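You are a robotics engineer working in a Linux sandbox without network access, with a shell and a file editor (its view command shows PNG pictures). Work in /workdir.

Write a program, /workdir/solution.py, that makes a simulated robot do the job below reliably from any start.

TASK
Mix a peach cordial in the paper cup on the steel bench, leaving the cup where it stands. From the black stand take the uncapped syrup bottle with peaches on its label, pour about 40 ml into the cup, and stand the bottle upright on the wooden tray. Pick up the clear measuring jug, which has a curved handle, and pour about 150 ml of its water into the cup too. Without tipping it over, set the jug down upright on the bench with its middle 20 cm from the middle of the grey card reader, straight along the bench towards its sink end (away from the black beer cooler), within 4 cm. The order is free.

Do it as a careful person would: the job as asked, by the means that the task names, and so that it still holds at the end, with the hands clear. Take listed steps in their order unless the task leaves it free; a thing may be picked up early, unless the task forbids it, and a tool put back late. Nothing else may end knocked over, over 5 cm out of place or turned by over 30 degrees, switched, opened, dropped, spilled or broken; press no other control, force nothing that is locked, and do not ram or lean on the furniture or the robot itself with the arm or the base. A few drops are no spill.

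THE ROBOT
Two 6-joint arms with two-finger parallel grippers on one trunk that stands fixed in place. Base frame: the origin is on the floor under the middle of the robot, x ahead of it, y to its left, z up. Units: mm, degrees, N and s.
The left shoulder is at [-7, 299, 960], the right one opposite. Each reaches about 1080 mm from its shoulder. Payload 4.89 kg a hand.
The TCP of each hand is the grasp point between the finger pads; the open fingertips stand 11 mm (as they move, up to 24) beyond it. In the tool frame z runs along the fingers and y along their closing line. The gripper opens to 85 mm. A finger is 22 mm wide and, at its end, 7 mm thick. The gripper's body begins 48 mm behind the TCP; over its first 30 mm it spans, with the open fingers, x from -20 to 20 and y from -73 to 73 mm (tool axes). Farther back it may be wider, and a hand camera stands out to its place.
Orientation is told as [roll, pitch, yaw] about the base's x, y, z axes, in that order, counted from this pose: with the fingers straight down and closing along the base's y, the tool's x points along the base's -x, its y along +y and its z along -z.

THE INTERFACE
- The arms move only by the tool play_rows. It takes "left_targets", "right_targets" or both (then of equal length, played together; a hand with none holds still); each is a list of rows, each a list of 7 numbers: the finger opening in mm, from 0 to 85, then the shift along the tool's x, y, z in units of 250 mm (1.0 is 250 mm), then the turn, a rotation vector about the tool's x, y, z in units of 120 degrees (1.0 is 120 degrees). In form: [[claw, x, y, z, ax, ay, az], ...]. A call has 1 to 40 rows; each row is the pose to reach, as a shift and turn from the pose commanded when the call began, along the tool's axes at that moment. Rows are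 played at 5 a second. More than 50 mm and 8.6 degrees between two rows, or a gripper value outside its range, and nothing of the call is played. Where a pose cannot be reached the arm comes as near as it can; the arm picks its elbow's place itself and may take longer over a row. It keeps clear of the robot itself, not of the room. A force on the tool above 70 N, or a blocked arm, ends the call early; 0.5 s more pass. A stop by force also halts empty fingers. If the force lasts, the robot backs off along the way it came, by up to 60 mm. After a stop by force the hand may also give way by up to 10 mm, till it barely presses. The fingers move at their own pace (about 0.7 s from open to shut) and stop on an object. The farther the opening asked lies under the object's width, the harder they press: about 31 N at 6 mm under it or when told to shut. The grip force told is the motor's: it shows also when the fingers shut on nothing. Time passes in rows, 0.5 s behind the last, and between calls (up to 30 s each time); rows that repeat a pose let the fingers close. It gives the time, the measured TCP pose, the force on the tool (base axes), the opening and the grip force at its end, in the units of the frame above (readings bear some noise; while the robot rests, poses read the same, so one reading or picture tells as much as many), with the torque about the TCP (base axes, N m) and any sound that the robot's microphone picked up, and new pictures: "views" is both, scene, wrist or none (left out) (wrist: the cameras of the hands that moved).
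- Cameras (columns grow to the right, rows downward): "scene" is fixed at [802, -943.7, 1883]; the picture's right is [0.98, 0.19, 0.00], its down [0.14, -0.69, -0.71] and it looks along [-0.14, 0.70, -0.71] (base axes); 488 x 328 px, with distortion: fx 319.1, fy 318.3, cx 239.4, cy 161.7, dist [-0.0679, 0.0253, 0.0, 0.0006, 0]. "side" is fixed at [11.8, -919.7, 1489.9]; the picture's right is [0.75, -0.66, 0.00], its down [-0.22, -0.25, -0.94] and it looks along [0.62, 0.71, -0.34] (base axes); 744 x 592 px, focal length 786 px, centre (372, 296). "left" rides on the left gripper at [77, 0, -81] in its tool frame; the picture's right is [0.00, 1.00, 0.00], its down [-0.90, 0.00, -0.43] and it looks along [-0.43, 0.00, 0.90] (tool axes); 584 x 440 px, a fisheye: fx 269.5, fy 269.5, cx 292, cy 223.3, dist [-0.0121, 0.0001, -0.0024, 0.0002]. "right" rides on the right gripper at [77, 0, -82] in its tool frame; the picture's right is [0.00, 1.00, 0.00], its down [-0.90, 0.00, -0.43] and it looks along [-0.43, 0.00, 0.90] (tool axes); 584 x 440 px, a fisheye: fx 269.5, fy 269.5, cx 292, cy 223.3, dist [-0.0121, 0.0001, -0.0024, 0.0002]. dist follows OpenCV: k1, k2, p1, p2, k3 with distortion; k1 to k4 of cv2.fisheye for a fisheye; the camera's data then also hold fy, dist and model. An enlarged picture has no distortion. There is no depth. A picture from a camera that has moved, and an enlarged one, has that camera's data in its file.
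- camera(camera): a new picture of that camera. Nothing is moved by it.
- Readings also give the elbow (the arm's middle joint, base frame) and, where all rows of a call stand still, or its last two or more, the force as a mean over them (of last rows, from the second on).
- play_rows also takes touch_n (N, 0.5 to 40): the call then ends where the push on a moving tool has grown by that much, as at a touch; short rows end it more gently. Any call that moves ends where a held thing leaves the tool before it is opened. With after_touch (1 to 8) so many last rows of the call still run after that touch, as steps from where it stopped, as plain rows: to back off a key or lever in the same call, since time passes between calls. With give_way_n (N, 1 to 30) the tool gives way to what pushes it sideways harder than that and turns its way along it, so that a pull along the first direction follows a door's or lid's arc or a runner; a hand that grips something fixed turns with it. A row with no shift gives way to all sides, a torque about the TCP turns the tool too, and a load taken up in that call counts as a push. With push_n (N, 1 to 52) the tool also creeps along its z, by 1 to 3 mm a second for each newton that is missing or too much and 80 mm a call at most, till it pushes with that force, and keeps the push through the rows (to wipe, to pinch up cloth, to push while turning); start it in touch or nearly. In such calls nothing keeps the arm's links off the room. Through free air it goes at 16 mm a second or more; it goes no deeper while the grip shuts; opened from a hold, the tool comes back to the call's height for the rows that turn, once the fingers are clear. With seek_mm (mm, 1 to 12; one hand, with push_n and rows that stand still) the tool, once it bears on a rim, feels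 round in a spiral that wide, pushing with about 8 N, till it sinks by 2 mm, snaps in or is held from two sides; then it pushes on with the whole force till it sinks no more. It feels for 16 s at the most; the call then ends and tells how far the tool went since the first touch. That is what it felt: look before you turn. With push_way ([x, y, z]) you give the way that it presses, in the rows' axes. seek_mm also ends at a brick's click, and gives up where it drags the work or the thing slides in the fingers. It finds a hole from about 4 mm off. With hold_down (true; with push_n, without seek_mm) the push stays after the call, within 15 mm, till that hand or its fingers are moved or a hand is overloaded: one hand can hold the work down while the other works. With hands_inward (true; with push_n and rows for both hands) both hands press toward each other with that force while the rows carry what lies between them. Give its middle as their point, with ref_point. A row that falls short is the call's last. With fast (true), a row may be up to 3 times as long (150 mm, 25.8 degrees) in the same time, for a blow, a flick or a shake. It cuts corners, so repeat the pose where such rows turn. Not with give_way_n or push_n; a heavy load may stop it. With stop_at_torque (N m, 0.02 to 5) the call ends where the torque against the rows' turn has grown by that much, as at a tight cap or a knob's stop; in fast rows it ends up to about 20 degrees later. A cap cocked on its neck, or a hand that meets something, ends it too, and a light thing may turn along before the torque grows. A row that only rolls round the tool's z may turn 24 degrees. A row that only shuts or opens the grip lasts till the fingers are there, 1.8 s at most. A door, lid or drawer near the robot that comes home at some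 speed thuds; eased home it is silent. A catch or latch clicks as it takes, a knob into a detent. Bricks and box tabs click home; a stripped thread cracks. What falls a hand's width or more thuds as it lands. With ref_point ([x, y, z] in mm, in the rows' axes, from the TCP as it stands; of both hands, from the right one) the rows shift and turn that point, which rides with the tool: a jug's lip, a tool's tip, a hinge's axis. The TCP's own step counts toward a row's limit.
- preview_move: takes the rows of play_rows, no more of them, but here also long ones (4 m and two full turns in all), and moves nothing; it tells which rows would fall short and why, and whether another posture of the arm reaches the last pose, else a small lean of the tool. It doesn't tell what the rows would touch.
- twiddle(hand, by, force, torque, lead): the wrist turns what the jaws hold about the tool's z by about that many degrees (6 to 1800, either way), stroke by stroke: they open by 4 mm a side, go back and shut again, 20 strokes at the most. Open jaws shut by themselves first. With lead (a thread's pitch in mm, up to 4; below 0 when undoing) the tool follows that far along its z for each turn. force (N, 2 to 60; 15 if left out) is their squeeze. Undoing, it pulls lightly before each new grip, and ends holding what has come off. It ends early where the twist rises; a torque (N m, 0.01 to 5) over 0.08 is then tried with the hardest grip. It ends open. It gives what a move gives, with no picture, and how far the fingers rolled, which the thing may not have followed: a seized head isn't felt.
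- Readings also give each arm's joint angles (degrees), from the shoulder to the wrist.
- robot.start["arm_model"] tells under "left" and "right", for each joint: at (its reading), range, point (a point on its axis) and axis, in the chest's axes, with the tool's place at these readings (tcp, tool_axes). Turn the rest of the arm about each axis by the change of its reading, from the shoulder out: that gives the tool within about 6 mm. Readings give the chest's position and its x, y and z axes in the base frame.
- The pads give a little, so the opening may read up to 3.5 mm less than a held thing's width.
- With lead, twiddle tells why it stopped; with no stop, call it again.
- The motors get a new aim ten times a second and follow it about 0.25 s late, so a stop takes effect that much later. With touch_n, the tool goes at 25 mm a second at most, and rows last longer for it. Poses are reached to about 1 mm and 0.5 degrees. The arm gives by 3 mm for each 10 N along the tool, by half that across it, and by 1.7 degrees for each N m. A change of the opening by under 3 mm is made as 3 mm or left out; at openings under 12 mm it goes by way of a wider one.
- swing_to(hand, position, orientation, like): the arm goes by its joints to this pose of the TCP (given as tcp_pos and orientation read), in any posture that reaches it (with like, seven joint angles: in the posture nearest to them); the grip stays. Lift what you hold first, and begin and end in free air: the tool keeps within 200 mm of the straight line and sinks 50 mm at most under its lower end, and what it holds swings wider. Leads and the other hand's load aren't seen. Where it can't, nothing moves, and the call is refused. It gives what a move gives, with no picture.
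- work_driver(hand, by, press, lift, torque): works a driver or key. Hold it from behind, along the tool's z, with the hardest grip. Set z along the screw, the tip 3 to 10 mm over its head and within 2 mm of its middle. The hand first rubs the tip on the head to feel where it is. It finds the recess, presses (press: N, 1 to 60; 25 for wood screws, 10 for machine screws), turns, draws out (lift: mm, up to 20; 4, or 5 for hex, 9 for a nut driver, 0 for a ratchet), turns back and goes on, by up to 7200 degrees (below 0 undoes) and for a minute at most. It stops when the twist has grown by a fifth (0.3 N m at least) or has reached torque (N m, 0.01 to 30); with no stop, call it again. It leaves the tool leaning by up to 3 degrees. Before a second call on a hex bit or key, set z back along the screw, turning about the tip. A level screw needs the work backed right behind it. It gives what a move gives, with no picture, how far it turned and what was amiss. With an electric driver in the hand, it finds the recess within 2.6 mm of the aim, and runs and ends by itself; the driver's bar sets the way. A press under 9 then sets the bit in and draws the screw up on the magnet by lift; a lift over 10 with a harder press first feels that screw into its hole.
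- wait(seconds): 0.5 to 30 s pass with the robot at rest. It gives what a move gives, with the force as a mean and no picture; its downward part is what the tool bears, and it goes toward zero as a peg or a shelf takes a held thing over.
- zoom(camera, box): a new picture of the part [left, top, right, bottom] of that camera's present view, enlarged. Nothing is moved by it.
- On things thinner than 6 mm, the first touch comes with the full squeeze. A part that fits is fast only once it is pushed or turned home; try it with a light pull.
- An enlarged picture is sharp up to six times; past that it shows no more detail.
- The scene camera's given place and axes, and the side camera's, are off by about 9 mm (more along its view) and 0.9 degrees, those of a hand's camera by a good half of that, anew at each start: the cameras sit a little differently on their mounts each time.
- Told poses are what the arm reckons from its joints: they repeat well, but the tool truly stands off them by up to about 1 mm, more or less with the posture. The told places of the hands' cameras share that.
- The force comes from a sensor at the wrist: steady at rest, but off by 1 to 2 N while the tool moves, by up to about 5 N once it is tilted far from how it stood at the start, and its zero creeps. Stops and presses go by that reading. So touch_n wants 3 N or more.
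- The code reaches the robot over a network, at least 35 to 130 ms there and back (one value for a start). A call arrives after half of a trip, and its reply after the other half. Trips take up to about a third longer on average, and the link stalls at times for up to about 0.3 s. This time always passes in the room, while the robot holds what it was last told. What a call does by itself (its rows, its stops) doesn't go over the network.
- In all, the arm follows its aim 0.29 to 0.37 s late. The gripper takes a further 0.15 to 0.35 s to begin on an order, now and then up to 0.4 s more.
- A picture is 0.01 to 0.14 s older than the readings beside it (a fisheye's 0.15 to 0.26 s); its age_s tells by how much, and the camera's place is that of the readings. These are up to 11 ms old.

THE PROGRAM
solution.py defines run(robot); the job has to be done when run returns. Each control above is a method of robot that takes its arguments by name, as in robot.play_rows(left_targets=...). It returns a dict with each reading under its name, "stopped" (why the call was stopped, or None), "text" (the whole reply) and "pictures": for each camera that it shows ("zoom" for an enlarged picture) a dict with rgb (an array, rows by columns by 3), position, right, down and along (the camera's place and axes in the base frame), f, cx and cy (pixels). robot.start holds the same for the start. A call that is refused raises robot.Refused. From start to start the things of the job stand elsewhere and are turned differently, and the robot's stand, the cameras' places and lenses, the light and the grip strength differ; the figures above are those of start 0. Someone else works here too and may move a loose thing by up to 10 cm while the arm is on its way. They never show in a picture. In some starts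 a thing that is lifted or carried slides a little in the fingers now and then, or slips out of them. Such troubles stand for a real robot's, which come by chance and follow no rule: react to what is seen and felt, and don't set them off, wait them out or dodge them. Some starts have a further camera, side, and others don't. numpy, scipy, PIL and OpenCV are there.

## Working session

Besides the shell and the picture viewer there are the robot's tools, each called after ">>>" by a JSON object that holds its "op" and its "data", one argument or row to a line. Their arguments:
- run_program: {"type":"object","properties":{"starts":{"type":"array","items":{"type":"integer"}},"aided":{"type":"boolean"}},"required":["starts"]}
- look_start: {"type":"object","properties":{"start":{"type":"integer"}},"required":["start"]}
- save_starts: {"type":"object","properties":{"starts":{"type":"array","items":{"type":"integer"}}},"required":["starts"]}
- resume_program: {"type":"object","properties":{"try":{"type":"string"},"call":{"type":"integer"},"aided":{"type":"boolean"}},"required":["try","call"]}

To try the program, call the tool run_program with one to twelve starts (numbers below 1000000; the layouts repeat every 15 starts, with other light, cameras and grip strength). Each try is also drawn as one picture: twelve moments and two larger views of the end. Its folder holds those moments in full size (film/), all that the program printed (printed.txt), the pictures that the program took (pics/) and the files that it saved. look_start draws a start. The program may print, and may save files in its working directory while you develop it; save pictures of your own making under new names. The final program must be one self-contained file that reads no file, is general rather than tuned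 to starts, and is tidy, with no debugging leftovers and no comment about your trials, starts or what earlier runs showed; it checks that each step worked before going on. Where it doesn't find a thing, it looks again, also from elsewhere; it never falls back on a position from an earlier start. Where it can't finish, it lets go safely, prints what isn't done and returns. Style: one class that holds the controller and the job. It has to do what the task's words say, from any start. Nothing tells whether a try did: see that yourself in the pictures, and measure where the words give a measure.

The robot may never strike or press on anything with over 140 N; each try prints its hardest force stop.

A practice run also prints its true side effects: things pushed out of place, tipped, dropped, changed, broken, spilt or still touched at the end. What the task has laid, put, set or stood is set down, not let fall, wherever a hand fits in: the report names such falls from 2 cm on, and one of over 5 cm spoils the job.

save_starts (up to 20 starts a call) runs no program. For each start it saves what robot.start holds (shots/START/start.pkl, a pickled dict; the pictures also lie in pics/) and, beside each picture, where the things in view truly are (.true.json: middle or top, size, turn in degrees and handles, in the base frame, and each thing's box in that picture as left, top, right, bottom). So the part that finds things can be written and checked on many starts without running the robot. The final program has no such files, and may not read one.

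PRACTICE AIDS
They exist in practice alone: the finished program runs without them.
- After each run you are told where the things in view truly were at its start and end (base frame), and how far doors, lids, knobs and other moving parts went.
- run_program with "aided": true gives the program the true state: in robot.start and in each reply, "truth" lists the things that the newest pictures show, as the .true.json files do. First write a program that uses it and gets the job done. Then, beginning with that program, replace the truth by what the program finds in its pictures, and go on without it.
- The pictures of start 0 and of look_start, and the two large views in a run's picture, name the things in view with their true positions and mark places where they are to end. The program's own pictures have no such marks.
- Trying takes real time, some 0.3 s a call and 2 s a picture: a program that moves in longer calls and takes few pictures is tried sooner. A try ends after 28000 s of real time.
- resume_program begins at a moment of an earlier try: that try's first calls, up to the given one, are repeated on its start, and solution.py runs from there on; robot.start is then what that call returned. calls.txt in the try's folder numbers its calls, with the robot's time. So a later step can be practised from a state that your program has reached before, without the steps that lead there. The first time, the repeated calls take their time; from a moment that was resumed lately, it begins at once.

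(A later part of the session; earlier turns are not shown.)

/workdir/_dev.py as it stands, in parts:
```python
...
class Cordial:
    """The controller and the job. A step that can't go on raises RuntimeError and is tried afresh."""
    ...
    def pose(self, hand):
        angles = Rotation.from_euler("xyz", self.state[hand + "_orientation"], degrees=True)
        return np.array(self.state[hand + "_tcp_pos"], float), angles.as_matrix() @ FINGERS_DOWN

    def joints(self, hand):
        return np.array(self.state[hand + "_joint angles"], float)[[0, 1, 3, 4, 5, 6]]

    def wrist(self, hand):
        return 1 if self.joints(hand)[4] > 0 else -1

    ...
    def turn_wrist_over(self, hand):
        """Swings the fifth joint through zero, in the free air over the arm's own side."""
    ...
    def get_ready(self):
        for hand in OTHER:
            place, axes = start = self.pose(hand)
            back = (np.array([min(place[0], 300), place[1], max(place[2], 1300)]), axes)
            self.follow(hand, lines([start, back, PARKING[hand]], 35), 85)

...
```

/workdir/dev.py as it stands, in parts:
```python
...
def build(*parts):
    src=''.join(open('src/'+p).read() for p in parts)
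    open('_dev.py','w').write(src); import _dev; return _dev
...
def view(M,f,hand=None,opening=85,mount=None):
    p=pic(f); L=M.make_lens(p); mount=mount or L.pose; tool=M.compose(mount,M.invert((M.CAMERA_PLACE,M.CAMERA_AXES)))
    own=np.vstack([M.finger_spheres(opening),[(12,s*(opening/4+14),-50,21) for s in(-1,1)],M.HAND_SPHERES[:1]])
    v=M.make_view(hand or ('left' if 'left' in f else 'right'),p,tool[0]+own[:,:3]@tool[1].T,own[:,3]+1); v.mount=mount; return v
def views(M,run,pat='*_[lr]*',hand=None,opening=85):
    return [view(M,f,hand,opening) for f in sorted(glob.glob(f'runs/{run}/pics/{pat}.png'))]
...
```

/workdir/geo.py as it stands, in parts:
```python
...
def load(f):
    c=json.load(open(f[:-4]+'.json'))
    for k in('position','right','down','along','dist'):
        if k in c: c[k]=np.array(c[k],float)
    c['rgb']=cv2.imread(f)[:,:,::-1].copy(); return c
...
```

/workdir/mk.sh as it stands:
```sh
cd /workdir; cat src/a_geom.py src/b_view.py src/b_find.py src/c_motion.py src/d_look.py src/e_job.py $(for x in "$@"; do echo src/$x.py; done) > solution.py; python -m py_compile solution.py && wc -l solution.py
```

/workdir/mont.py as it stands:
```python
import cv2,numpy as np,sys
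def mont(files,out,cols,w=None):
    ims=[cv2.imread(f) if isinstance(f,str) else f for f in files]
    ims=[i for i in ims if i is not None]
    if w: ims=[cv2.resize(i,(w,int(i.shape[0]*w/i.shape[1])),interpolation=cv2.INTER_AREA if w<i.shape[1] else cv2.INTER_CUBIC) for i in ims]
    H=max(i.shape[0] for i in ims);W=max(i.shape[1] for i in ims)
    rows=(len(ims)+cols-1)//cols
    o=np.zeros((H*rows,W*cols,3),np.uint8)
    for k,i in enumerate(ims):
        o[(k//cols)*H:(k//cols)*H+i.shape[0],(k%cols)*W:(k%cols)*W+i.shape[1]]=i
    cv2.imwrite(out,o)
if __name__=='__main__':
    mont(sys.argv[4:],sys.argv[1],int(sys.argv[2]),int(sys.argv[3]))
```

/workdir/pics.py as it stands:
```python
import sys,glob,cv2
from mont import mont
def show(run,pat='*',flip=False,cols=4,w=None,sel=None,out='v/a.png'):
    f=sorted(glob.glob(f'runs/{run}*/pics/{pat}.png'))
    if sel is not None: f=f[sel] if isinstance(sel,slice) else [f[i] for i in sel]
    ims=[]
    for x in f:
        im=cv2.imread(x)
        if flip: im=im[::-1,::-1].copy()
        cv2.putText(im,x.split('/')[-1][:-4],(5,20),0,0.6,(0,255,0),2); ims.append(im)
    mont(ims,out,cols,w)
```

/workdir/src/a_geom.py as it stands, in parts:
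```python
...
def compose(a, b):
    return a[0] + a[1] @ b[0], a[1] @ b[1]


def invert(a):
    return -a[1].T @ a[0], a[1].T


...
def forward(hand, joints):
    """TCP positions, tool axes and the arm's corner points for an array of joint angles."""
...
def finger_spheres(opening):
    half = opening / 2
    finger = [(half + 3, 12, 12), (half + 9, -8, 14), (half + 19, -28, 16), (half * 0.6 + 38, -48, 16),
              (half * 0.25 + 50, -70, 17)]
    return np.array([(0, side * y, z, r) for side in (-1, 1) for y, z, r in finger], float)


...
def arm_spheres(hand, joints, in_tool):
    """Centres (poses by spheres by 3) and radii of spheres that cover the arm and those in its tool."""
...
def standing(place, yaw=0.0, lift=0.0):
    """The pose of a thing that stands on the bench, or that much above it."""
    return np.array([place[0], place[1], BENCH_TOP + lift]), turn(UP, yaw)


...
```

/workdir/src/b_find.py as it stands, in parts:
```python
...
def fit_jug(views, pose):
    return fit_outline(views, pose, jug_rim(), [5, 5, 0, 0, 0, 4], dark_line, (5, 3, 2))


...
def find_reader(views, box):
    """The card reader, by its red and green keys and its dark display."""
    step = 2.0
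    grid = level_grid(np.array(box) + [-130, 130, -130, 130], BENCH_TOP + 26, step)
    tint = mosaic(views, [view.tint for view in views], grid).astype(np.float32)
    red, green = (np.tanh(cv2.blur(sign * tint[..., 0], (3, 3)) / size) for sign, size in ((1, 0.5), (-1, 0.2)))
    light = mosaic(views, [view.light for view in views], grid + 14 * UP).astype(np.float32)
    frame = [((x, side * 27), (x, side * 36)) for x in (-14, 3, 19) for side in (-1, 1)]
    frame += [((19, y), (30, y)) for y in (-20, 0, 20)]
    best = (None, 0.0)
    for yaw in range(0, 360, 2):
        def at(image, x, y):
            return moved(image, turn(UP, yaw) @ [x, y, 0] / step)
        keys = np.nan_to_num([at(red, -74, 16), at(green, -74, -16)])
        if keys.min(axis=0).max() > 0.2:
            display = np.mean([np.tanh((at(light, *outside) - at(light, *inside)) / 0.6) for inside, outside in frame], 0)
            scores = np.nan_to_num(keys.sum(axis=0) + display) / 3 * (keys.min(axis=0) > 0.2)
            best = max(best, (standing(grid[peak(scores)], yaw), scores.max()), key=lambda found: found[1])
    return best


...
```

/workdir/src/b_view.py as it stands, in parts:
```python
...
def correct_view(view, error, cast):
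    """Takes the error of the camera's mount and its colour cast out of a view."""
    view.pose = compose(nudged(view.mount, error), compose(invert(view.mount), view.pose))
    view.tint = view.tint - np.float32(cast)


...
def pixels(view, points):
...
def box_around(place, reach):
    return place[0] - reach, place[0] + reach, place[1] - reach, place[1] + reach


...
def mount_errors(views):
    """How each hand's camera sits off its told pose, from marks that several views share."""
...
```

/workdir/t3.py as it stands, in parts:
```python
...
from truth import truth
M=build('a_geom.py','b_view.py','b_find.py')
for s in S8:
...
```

>>> {"op": "resume_program", "data": {
  "try": "017_start4",
  "call": 75
}}

```text
start 4: the program ran to its end; ended at 157 s after 4 calls; force stops 0; side effects: syrup peach tipped; syrup peach is still touched; picture: runs/018_start4/film.png
truly, at the start (base frame, mm): peach syrup bottle middle [766.0, 381.0, 1058.0], turned -48.0 degrees; paper cup middle [701.0, 148.0, 956.0], turned -7.0 degrees; serving tray top [960.0, -475.0, 909.0], turned -90.0 degrees; measuring jug middle [617.0, -321.0, 972.0], turned 94.0 degrees; steel work bench top [770.0, -510.0, 900.0], turned -90.0 degrees; chilled water tap handle middle [553.0, 548.0, 1339.0], turned to 0.0 degrees (shut 0.0, open 48.0); beer tap handle middle [553.0, 633.0, 1345.0], turned to 0.0 degrees (shut 0.0, open 48.0); water flow lever middle [586.0, 513.0, 1274.0], turned to 80.0 degrees (shut 0.0, open 90.0); faceted tumbler middle [546.0, 551.0, 1021.0], turned -80.0 degrees; wooden sign holder middle [304.0, 882.0, 1228.0], turned -30.0 degrees; paper towel middle [569.0, 588.0, 971.0], its own corners [[496.0, 725.0, 973.0], [496.0, 469.0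, 947.0], [642.0, 462.0, 950.0], [642.0, 725.0, 974.0]], 96% lying open; ham sandwich sign middle [306.0, 888.0, 1289.0], turned -30.0 degrees; wooden sign holder middle [158.0, 893.0, 1228.0], turned -20.0 degrees; pan bagna sign middle [159.0, 897.0, 1271.0], turned -20.0 degrees; tall beer glass middle [688.0, 401.0, 979.0], turned 75.0 degrees
truly, at the end (base frame, mm): peach syrup bottle middle [657.0, 16.0, 1080.0], turned -106.0 degrees; paper cup middle [701.0, 148.0, 956.0], turned -7.0 degrees; serving tray top [960.0, -475.0, 909.0], turned -90.0 degrees; measuring jug middle [617.0, -321.0, 972.0], turned 94.0 degrees; steel work bench top [770.0, -510.0, 900.0], turned -90.0 degrees; tall beer glass middle [688.0, 401.0, 979.0], turned 75.0 degrees; syrup bottle cap middle [851.0, 382.0, 1206.0], turned -28.0 degrees; card reader enter key middle [876.0, 14.0, 925.0], slid to -0.0 (shut 0.0, open 2.0); card reader zero key middle [876.0, 31.0, 925.0], slid to -0.0 (shut 0.0, open 2.0); strawberry syrup bottle middle [851.0, 382.0, 1058.0], turned -28.0 degrees; card reader cancel key middle [876.0, 47.0, 925.0], slid to -0.0 (shut 0.0, open 2.0); card reader nine key middle [893.0, 14.0, 928.0], slid to -0.0 (shut 0.0, open 2.0); card reader eight key middle [893.0, 31.0, 928.0], slid to -0.0 (shut 0.0, open 2.0); card reader seven key middle [893.0, 47.0, 928.0], slid to -0.0 (shut 0.0, open 2.0); water flow lever middle [586.0, 513.0, 1274.0], turned to 80.0 degrees (shut 0.0, open 90.0); card reader six key middle [909.0, 14.0, 931.0], slid to -0.0 (shut 0.0, open 2.0)
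truly, parts that move: chilled water tap handle turns from 0 (shut) to 48 (open) degrees: 0 at the start, 0 to 0 on the way, 0 at the end; beer tap handle turns from 0 (shut) to 48 (open) degrees: 0 at the start, 0 to 0 on the way, 0 at the end; water flow lever turns from 0 (shut) to 90 (open) degrees: 80 at the start, 80 to 80 on the way, 80 at the end; card reader enter key slides from 0 (shut) to 2 (open) mm: -0 at the start, -0 to -0 on the way, -0 at the end; card reader zero key slides from 0 (shut) to 2 (open) mm: -0 at the start, -0 to -0 on the way, -0 at the end; card reader cancel key slides from 0 (shut) to 2 (open) mm: -0 at the start, -0 to -0 on the way, -0 at the end; card reader nine key slides from 0 (shut) to 2 (open) mm: -0 at the start, -0 to -0 on the way, -0 at the end; card reader eight key slides from 0 (shut) to 2 (open) mm: -0 at the start, -0 to -0 on the way, -0 at the end
[  43.7   43.4   56.8   -7.2 -152.9   15.7] [-12.3  -1.2 106.4 124.9  53.5 148.9] [ 660.5   41.6 1070.3] [ 636.3  261.2 1132.5]
[[  43.6   42.9   56.9   -8.1 -153.    11.9]
 [  43.5   42.3   56.1   -9.8 -154.6    0.3]
 [  43.5   42.3   57.    -8.5 -156.2  -11.9]
 [  43.6   42.8   58.    -5.7 -157.9  -24.9]
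 [  42.8   40.    65.8    2.2 -158.6  -39.6]
 [  42.3   38.4   72.3   10.9 -159.2  -55. ]
 [  41.9   38.2   77.6   20.3 -159.6  -70.9]
 [  41.8   35.8   78.5   23.5 -159.8  -87.3]
 [  42.1   33.7   77.3   25.  -159.9 -103.7]]
dict_keys(['stopped', 'text', 'right hand would fall short', 'pictures'])
right hand would fall short: row 13, 14, 15, 16, 17, 18, 19, 20, 21, 22, 23, 24, 25 (row 13: the arm would meet the robot's body; short by 11.0 mm and 5.0 degrees; no clear posture reaches the last pose from here; it does with the tool turned by [7.0, 13.0, -3.0] degrees about the base axes)
clock: 157.2
left_tcp_pos: [636.3, 261.1, 1132.5]
left_orientation: [21.9, 35.3, 161.7]
left_ft_force: [-0.4, -2.1, -0.4]
left_ft_torque: [0.19, -0.11, 0.18]
left_grip_width: 85.2
left_grasp_force: 0.0
left_joint angles: [-12.3, -1.2, 0.0, 106.4, 124.9, 53.5, 148.9]
left_elbow: [53.0, 411.0, 1384.9]
right_tcp_pos: [648.3, 5.6, 1067.3]
right_orientation: [82.3, 42.4, -120.9]
right_ft_force: [0.9, -2.2, -5.5]
right_ft_torque: [0.33, 0.04, 0.29]
right_grip_width: 76.8
right_grasp_force: 41.6
right_joint angles: [43.1, 41.0, 0.0, 62.8, -1.5, -158.0, -33.1]
right_elbow: [259.2, -225.0, 1281.1]
right hand out of reach, approached as far as the arm can: row 13 (row 13: the arm would meet the robot's body; short by 11.0 mm and 5.0 degrees)
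right joints allow a turn about the tool's z of: [100.0, 0.0]
chest position: [0.1, 0.0, 960.0]
chest axes: [[1.0, 0.0, -0.0002], [0.0, 1.0, 0.0], [0.0002, 0.0, 1.0]]
```

```bash
cd /workdir && cat > src/x_prev.py <<'EOF'


def run(robot):
    import re, pickle
    np.set_printoptions(precision=1,suppress=True,linewidth=200)
    c = Cordial(robot)
    c.get_ready()
    out = []
    for w in (1, -1):
        if c.wrist("right") != w: c.turn_wrist_over("right")
        origin = invert(c.pose("right"))
        for q4 in (-45, 0, 45, 90, 135, 180, 225):
            res = []
            for q6 in range(-165, 166, 30):
                a = np.array([-50, 25, 65, q4, w * 70, q6], float)
                scan = np.array([[-50, 25, 65, q4, w * q5, q6] for q5 in np.arange(74, 167, 4)], float)
                Q = np.vstack([np.linspace(c.joints("right"), a, 14)[1:], scan])
                poses = list(zip(*forward("right", Q)[:2]))
                rows = [[85, *(p / 250).tolist(), *(Rotation.from_matrix(r).as_rotvec(degrees=True) / 120).tolist()] for p, r in [compose(origin, pose) for pose in poses]]
                try:
                    t = robot.preview_move(right_targets=rows)["text"]
                except robot.Refused as e:
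                    t = "REF " + str(e)
                m = re.search(r"\(row (\d+): ([^;]*)", t)
                out.append((w, q4, q6, Q, t))
                res.append(f"{Q[int(m[1]) - 1][4]:.0f}{'' if 'body' in m[2] else '?'}{'!' if int(m[1]) < 14 else ''}" if m else ("ref" if t.startswith("REF") else "-"))
            print(w, q4, " ".join(f"{r:>6}" for r in res))
    pickle.dump(out, open("selfcol.pkl", "wb"))
    print(out[0][4], out[-1][4])
EOF
sh mk.sh x_prev
```

```text
1607 solution.py
```

>>> {"op": "run_program", "data": {
  "starts": [0],
  "aided": true
}}

```text
start 0: the program ran to its end; ended at 22 s after 172 calls; force stops 0; side effects: none; picture: runs/019_start0/film.png
truly, at the start (base frame, mm): peach syrup bottle middle [766.0, 381.0, 1058.0], turned -48.0 degrees; paper cup middle [699.0, 121.0, 956.0], turned 103.0 degrees; serving tray top [960.0, -475.0, 909.0], turned -90.0 degrees; measuring jug middle [590.0, -212.0, 972.0], turned 4.0 degrees; steel work bench top [770.0, -510.0, 900.0], turned -90.0 degrees
truly, at the end (base frame, mm): peach syrup bottle middle [766.0, 381.0, 1058.0], turned -48.0 degrees; paper cup middle [699.0, 121.0, 956.0], turned 103.0 degrees; serving tray top [960.0, -475.0, 909.0], turned -90.0 degrees; measuring jug middle [590.0, -212.0, 972.0], turned 4.0 degrees; steel work bench top [770.0, -510.0, 900.0], turned -90.0 degrees; chilled water tap handle middle [553.0, 548.0, 1339.0], turned to 0.0 degrees (shut 0.0, open 48.0)
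truly, parts that move: chilled water tap handle turns from 0 (shut) to 48 (open) degrees: 0 at the start, 0 to 0 on the way, 0 at the end
1 -45    106    114    118    110    102    102    106    114    118   70?!   73?!   75?!
1 0    158    110    114    122    134      -      -    110    114    122   72?!   73?!
1 45      -    154    154    162      -      -      -    154    154    162   70?!   73?!
1 90      -    150    150    162      -      -      -    150    150    162   70?!   73?!
1 135      -    146    150    158      -      -      -    146    150   150?    82?   72?!
1 180      -    150    150    158      -      -      -    150   146?   118?    86?   72?!
1 225    158    154    154    166      -      -   158?   134?   118?   102?    90?    78?
-1 -45   -86?  -138?  -162?   -154   -154   -158      -      -   -162   -154   -154   -158
-1 0  -67?!  -110?   -158   -150   -150      -      -      -   -158   -150   -150      -
-1 45  -60?!  -67?!   -158   -150   -146      -      -      -   -158   -150   -146      -
-1 90  -56?!  -60?!  -67?!   -150   -150      -      -      -   -162   -150   -150      -
-1 135  -53?!  -56?!  -60?!  -63?!  -70?!      -      -      -   -162   -154   -154  -166?
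-1 180  -49?!  -53?!  -53?!  -56?!  -60?!  -67?!  -70?!   -138   -122   -114   -114  -150?
-1 225  -46?!  -49?!  -49?!  -53?!  -56?!  -60?!  -60?!  -63?!  -70?!   -94?   -114   -102
right hand would fall short: row 22, 23, 24, 25, 26, 27, 28, 29, 30, 31, 32, 33, 34, 35, 36, 37 (row 22: the arm would meet the robot's body; short by 19.0 mm and 4.0 degrees; another posture of the arm reaches the last pose) right hand would fall short: row 21, 22, 23, 24, 25, 26, 27, 28, 29, 30, 31, 32, 33, 34, 35, 36, 37 (row 21: the arm would meet the robot's body; short by 3.0 mm and 1.0 degrees; another posture of the arm reaches the last pose)
```

```bash
cd /workdir && cat > t5.py <<'EOF'
from dev import *
import re
M=build('a_geom.py','b_view.py','b_find.py','c_motion.py','d_look.py','e_job.py')
out=pickle.load(open('runs/019_start0/selfcol.pkl','rb'))
from collections import Counter
print(Counter(re.sub(r'[\d.]+','N',m[2]) for m in (re.search(r"\(row (\d+): ([^;]*)", o[4]) for o in out) if m))
L=len(M.LINK_SPHERES); fs=M.finger_spheres(85)
def gaps(q):
    c,r=M.arm_spheres('right',q,fs); c=c[0]
    d=np.linalg.norm(c[L:,None]-c[None,:L],axis=2)-r[L:,None]-r[None,:L]
    old=d[:,:13].min()+15
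    d[[4,5]]=99; d=d[:,:20]
    return round(old),round(d.min()),tuple(int(i) for i in np.unravel_index(d.argmin(),d.shape))
for w,q4,q6,Q,t in out:
    m=re.search(r"\(row (\d+): ([^;]*)", t)
    if m and 'body' in m[2]: print('hit',w,q4,q6,Q[int(m[1])-1][4],gaps(Q[int(m[1])-1]))
    elif not m: print('   free',w,q4,q6,gaps(Q[-1]))
print(gaps(np.array([42.8,40,65.8,2.2,-158.6,-39.6])))
print([ (o[0],o[1],o[2],o[4][-220:]) for o in out if o[0]==1 and o[1]==180 and o[2]>70])
EOF
python t5.py | cut -c1-900 | paste - - - | column -t -s$'\t' | cut -c1-700
```

```text
bash: column: command not found
```

```bash
cd /workdir && python t5.py | cut -c1-1100 | paste - - - 
```

```text
Counter({"the arm would meet the robot's body": 75, 'joint N at its end (N is at the shoulder)': 49, "the arm can't take that pose from this posture": 4, 'joint N, N at its end (N is at the shoulder)': 3})	hit 1 -45 -165 106.0 (12, -5, (18, 13))	hit 1 -45 -135 114.0 (-13, -28, (7, 12))
hit 1 -45 -105 118.0 (-8, -46, (7, 13))	hit 1 -45 -75 110.0 (5, -43, (7, 13))	hit 1 -45 -45 102.0 (8, -7, (12, 11))
hit 1 -45 -15 102.0 (1, -14, (13, 12))	hit 1 -45 15 106.0 (12, -5, (13, 13))	hit 1 -45 45 114.0 (0, -15, (6, 12))
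hit 1 -45 75 118.0 (-3, -35, (6, 13))	hit 1 0 -165 158.0 (85, -9, (6, 15))	hit 1 0 -135 110.0 (12, -3, (16, 12))
hit 1 0 -105 114.0 (4, -11, (16, 12))	hit 1 0 -75 122.0 (5, -10, (16, 12))	hit 1 0 -45 134.0 (11, -23, (7, 15))
   free 1 0 -15 (77, -44, (7, 17))	   free 1 0 15 (82, -47, (7, 15))	hit 1 0 45 110.0 (12, -3, (11, 12))
hit 1 0 75 114.0 (4, -11, (11, 12))	hit 1 0 105 122.0 (5, -10, (11, 12))	   free 1 45 -165 (158, 3, (6, 16))
hit 1 45 -135 154.0 (156, 7, (18, 17))	hit 1 45 -105 154.0 (143, 9, (3, 19))	hit 1 45 -75 162.0 (141, 8, (3, 19))
   free 1 45 -45 (151, -23, (7, 17))	   free 1 45 -15 (143, -44, (7, 17))	   free 1 45 15 (120, -10, (7, 15))
hit 1 45 45 154.0 (126, 7, (13, 17))	hit 1 45 75 154.0 (143, 9, (3, 19))	hit 1 45 105 162.0 (141, 8, (3, 19))
   free 1 90 -165 (198, 3, (6, 16))	hit 1 90 -135 150.0 (206, 10, (3, 19))	hit 1 90 -105 150.0 (195, 10, (3, 19))
hit 1 90 -75 162.0 (194, 8, (3, 19))	   free 1 90 -45 (180, -23, (7, 17))	   free 1 90 -15 (158, -44, (7, 17))
   free 1 90 15 (164, -10, (7, 16))	hit 1 90 45 150.0 (206, 10, (3, 19))	hit 1 90 75 150.0 (195, 10, (3, 19))
hit 1 90 105 162.0 (194, 8, (3, 19))	   free 1 135 -165 (205, 3, (6, 16))	hit 1 135 -135 146.0 (218, 10, (3, 19))
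hit 1 135 -105 150.0 (218, 10, (3, 19))	hit 1 135 -75 158.0 (191, 9, (3, 19))	   free 1 135 -45 (157, -23, (7, 17))
   free 1 135 -15 (162, -44, (7, 17))	   free 1 135 15 (192, -10, (7, 16))	hit 1 135 45 146.0 (218, 10, (3, 19))
hit 1 135 75 150.0 (218, 10, (3, 19))	   free 1 180 -165 (151, 3, (6, 16))	hit 1 180 -135 150.0 (169, 10, (3, 19))
hit 1 180 -105 150.0 (169, 10, (3, 19))	hit 1 180 -75 158.0 (137, 9, (3, 19))	   free 1 180 -45 (122, -23, (7, 17))
   free 1 180 -15 (152, -44, (7, 17))	   free 1 180 15 (151, -10, (7, 16))	hit 1 180 45 150.0 (169, 10, (3, 19))
hit 1 225 -165 158.0 (103, 9, (3, 19))	hit 1 225 -135 154.0 (96, 7, (18, 17))	hit 1 225 -105 154.0 (77, 9, (3, 19))
hit 1 225 -75 166.0 (57, -31, (7, 14))	   free 1 225 -45 (93, -43, (7, 15))	   free 1 225 -15 (81, -44, (7, 17))
hit -1 -45 -75 -154.0 (104, 9, (3, 19))	hit -1 -45 -45 -154.0 (107, 7, (18, 17))	hit -1 -45 -15 -158.0 (103, 8, (7, 16))
   free -1 -45 15 (81, -44, (7, 17))	   free -1 -45 45 (93, -43, (7, 15))	hit -1 -45 75 -162.0 (68, -21, (7, 14))
hit -1 -45 105 -154.0 (77, 9, (3, 19))	hit -1 -45 135 -154.0 (96, 7, (13, 17))	hit -1 -45 165 -158.0 (103, 9, (3, 19))
hit -1 0 -105 -158.0 (167, 9, (3, 19))	hit -1 0 -75 -150.0 (169, 10, (3, 19))	hit -1 0 -45 -150.0 (169, 10, (3, 19))
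   free -1 0 -15 (151, -10, (7, 16))	   free -1 0 15 (152, -44, (7, 17))	   free -1 0 45 (122, -23, (7, 17))
hit -1 0 75 -158.0 (137, 9, (3, 19))	hit -1 0 105 -150.0 (169, 10, (3, 19))	hit -1 0 135 -150.0 (169, 10, (3, 19))
   free -1 0 165 (151, 3, (6, 16))	hit -1 45 -105 -158.0 (213, 9, (3, 19))	hit -1 45 -75 -150.0 (218, 10, (3, 19))
hit -1 45 -45 -146.0 (218, 10, (3, 19))	   free -1 45 -15 (192, -10, (7, 16))	   free -1 45 15 (162, -44, (7, 17))
   free -1 45 45 (157, -23, (7, 17))	hit -1 45 75 -158.0 (191, 9, (3, 19))	hit -1 45 105 -150.0 (218, 10, (3, 19))
hit -1 45 135 -146.0 (218, 10, (3, 19))	   free -1 45 165 (205, 3, (6, 16))	hit -1 90 -75 -150.0 (195, 10, (3, 19))
hit -1 90 -45 -150.0 (206, 10, (3, 19))	   free -1 90 -15 (164, -10, (7, 16))	   free -1 90 15 (158, -44, (7, 17))
   free -1 90 45 (180, -23, (7, 17))	hit -1 90 75 -162.0 (194, 8, (3, 19))	hit -1 90 105 -150.0 (195, 10, (3, 19))
hit -1 90 135 -150.0 (206, 10, (3, 19))	   free -1 90 165 (198, 3, (6, 16))	   free -1 135 -15 (120, -10, (7, 15))
   free -1 135 15 (143, -44, (7, 17))	   free -1 135 45 (151, -23, (7, 17))	hit -1 135 75 -162.0 (141, 8, (3, 19))
hit -1 135 105 -154.0 (143, 9, (3, 19))	hit -1 135 135 -154.0 (156, 7, (13, 17))	hit -1 180 45 -138.0 (11, -25, (7, 15))
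hit -1 180 75 -122.0 (5, -10, (11, 12))	hit -1 180 105 -114.0 (4, -11, (11, 12))	hit -1 180 135 -114.0 (10, -5, (11, 12))
hit -1 225 135 -114.0 (-13, -28, (7, 12))	hit -1 225 165 -102.0 (19, 4, (13, 12))	(172, 5, (18, 17))
[(1, 180, 75, '37 (row 32: joint 3 at its end (1 is at the shoulder); short by 10.0 mm and 226.0 degrees; no clear posture reaches the last pose from here; it does with the tool turned by [12.0, -9.0, -4.0] degrees about the base axes)'), (1, 180, 105, ' 37 (row 25: joint 3 at its end (1 is at the shoulder); short by 12.0 mm and 248.0 degrees; no clear posture reaches the last pose from here; it does with the tool turned by [12.0, -8.0, 4.0] degrees about the base axes)'), (1, 180, 135, 'right hand would fall short: row 17 (row 17: joint 3 at its end (1 is at the shoulder); short by 13.0 mm and 274.0 degrees; another posture of the arm reaches the last pose)'), (1, 180, 165, 'right hand would fall short: row 12 (row 12: joint 3 at its end (1 is at the shoulder); short by 51.0 mm and 273.0 degrees; another posture of the arm reaches the last pose)')]		
```

```bash
cd /workdir && python -c "
from pics import *
ims=[]
for r,t0,t1 in (('017_start3',345,399),('017_start5',345,397)):
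    calls=[l.split() for l in open(f'runs/{r}/calls.txt') if 'zoom' in l or 'camera' in l]
    files=sorted(f for f in glob.glob(f'runs/{r}/pics/*.png') if '/000_' not in f)
    print(len(calls),len(files))
    for c,f in zip(calls,files):
        t=float(c[1])
        if t0<t<356 or t1-3<t<t1:
            im=cv2.imread(f); cv2.putText(im,r[-1]+' '+c[1]+' '+f.split('/')[-1],(5,20),0,0.7,(0,255,0),2); ims.append(im)
mont(ims,'v/a.png',5,380)
"
```

```text
71 71
77 77
```

View /workdir/v/a.png

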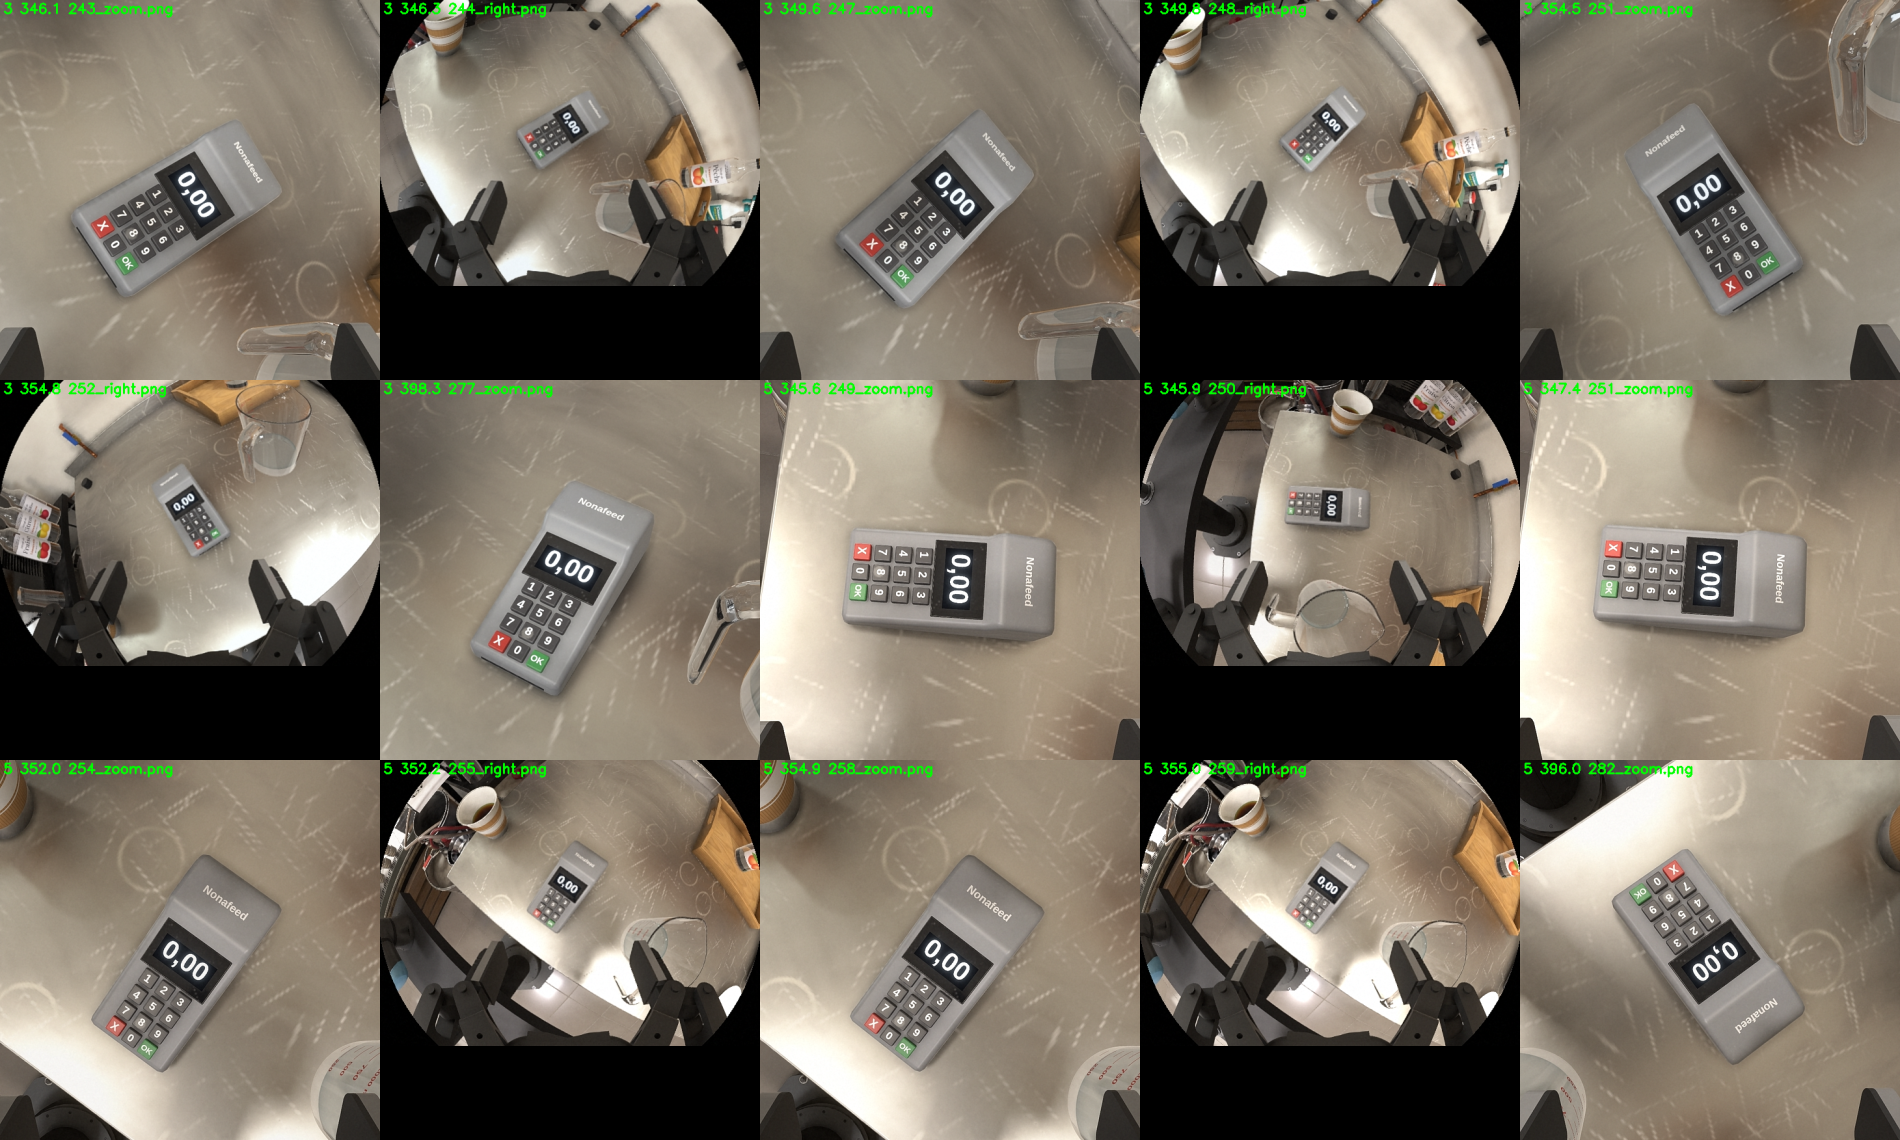

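```bash
cd /workdir && sed -i 's/np.tanh(cv2.blur(sign \* tint\[..., 0\], (3, 3)) \/ size)/np.tanh(cv2.GaussianBlur(sign * tint[..., 0], (3, 3), 2) \/ size)/' src/b_find.py && cat > t5.py <<'EOF'
from dev import *
M=build('a_geom.py','b_view.py','b_find.py','c_motion.py','d_look.py','e_job.py')
def cal(run):
    V=views(M,run,'0[0-3][0-9]_[lr]*')[2:10]; E=M.mount_errors(V)
    C={h:np.median(np.vstack([v.tint[v.clear>0] for v in V if v.hand==h]),0) for h in E}
    for v in V: M.correct_view(v,E[v.hand],C[v.hand])
    return V,E,C
for run,fs,at in (('017_start3',['244_right','248_right','252_right'],(678,-51)),('017_start5',['250_right','255_right','259_right'],(563,-36))):
    V,E,C=cal(run)
    for f in fs:
        v=view(M,f'runs/{run}/pics/{f}.png'); M.correct_view(v,E['right'],C['right'])
        p,s=M.find_reader([v],M.box_around(at,140)); print(f,p[0][:2]-at,s)
V,E,C=cal('017_start8')
print(M.fit_jug(V,M.standing((604.3,-477.6),95)))
import mont
ims=[]
for v in V[4:]:
    c=M.pixels(v,np.array([604,-477,1040.])).astype(int); im=cv2.copyMakeBorder(v.rgb[:,:,::-1],100,100,100,100,0)
    if 0<c[0]<584 and 0<c[1]<440: ims.append(cv2.resize(im[c[1]+10:c[1]+190,c[0]+10:c[0]+190],(450,450),interpolation=cv2.INTER_CUBIC))
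mont.mont(ims,'v/a.png',4,450)
EOF
python t5.py
```

```text
244_right [-2. -2.] 0.8915045
248_right [-2. -2.] 0.8940796
252_right [ 4. -2.] 0.91286397
250_right [ 2. -2.] 0.82803327
255_right [ 2. -4.] 0.80801153
259_right [ 2. -4.] 0.79755956
((array([ 603.2, -477. ,  900. ]), array([[-0.1, -1. ,  0. ],
       [ 1. , -0.1,  0. ],
       [ 0. ,  0. ,  1. ]])), np.float64(0.19975490196078433))
```

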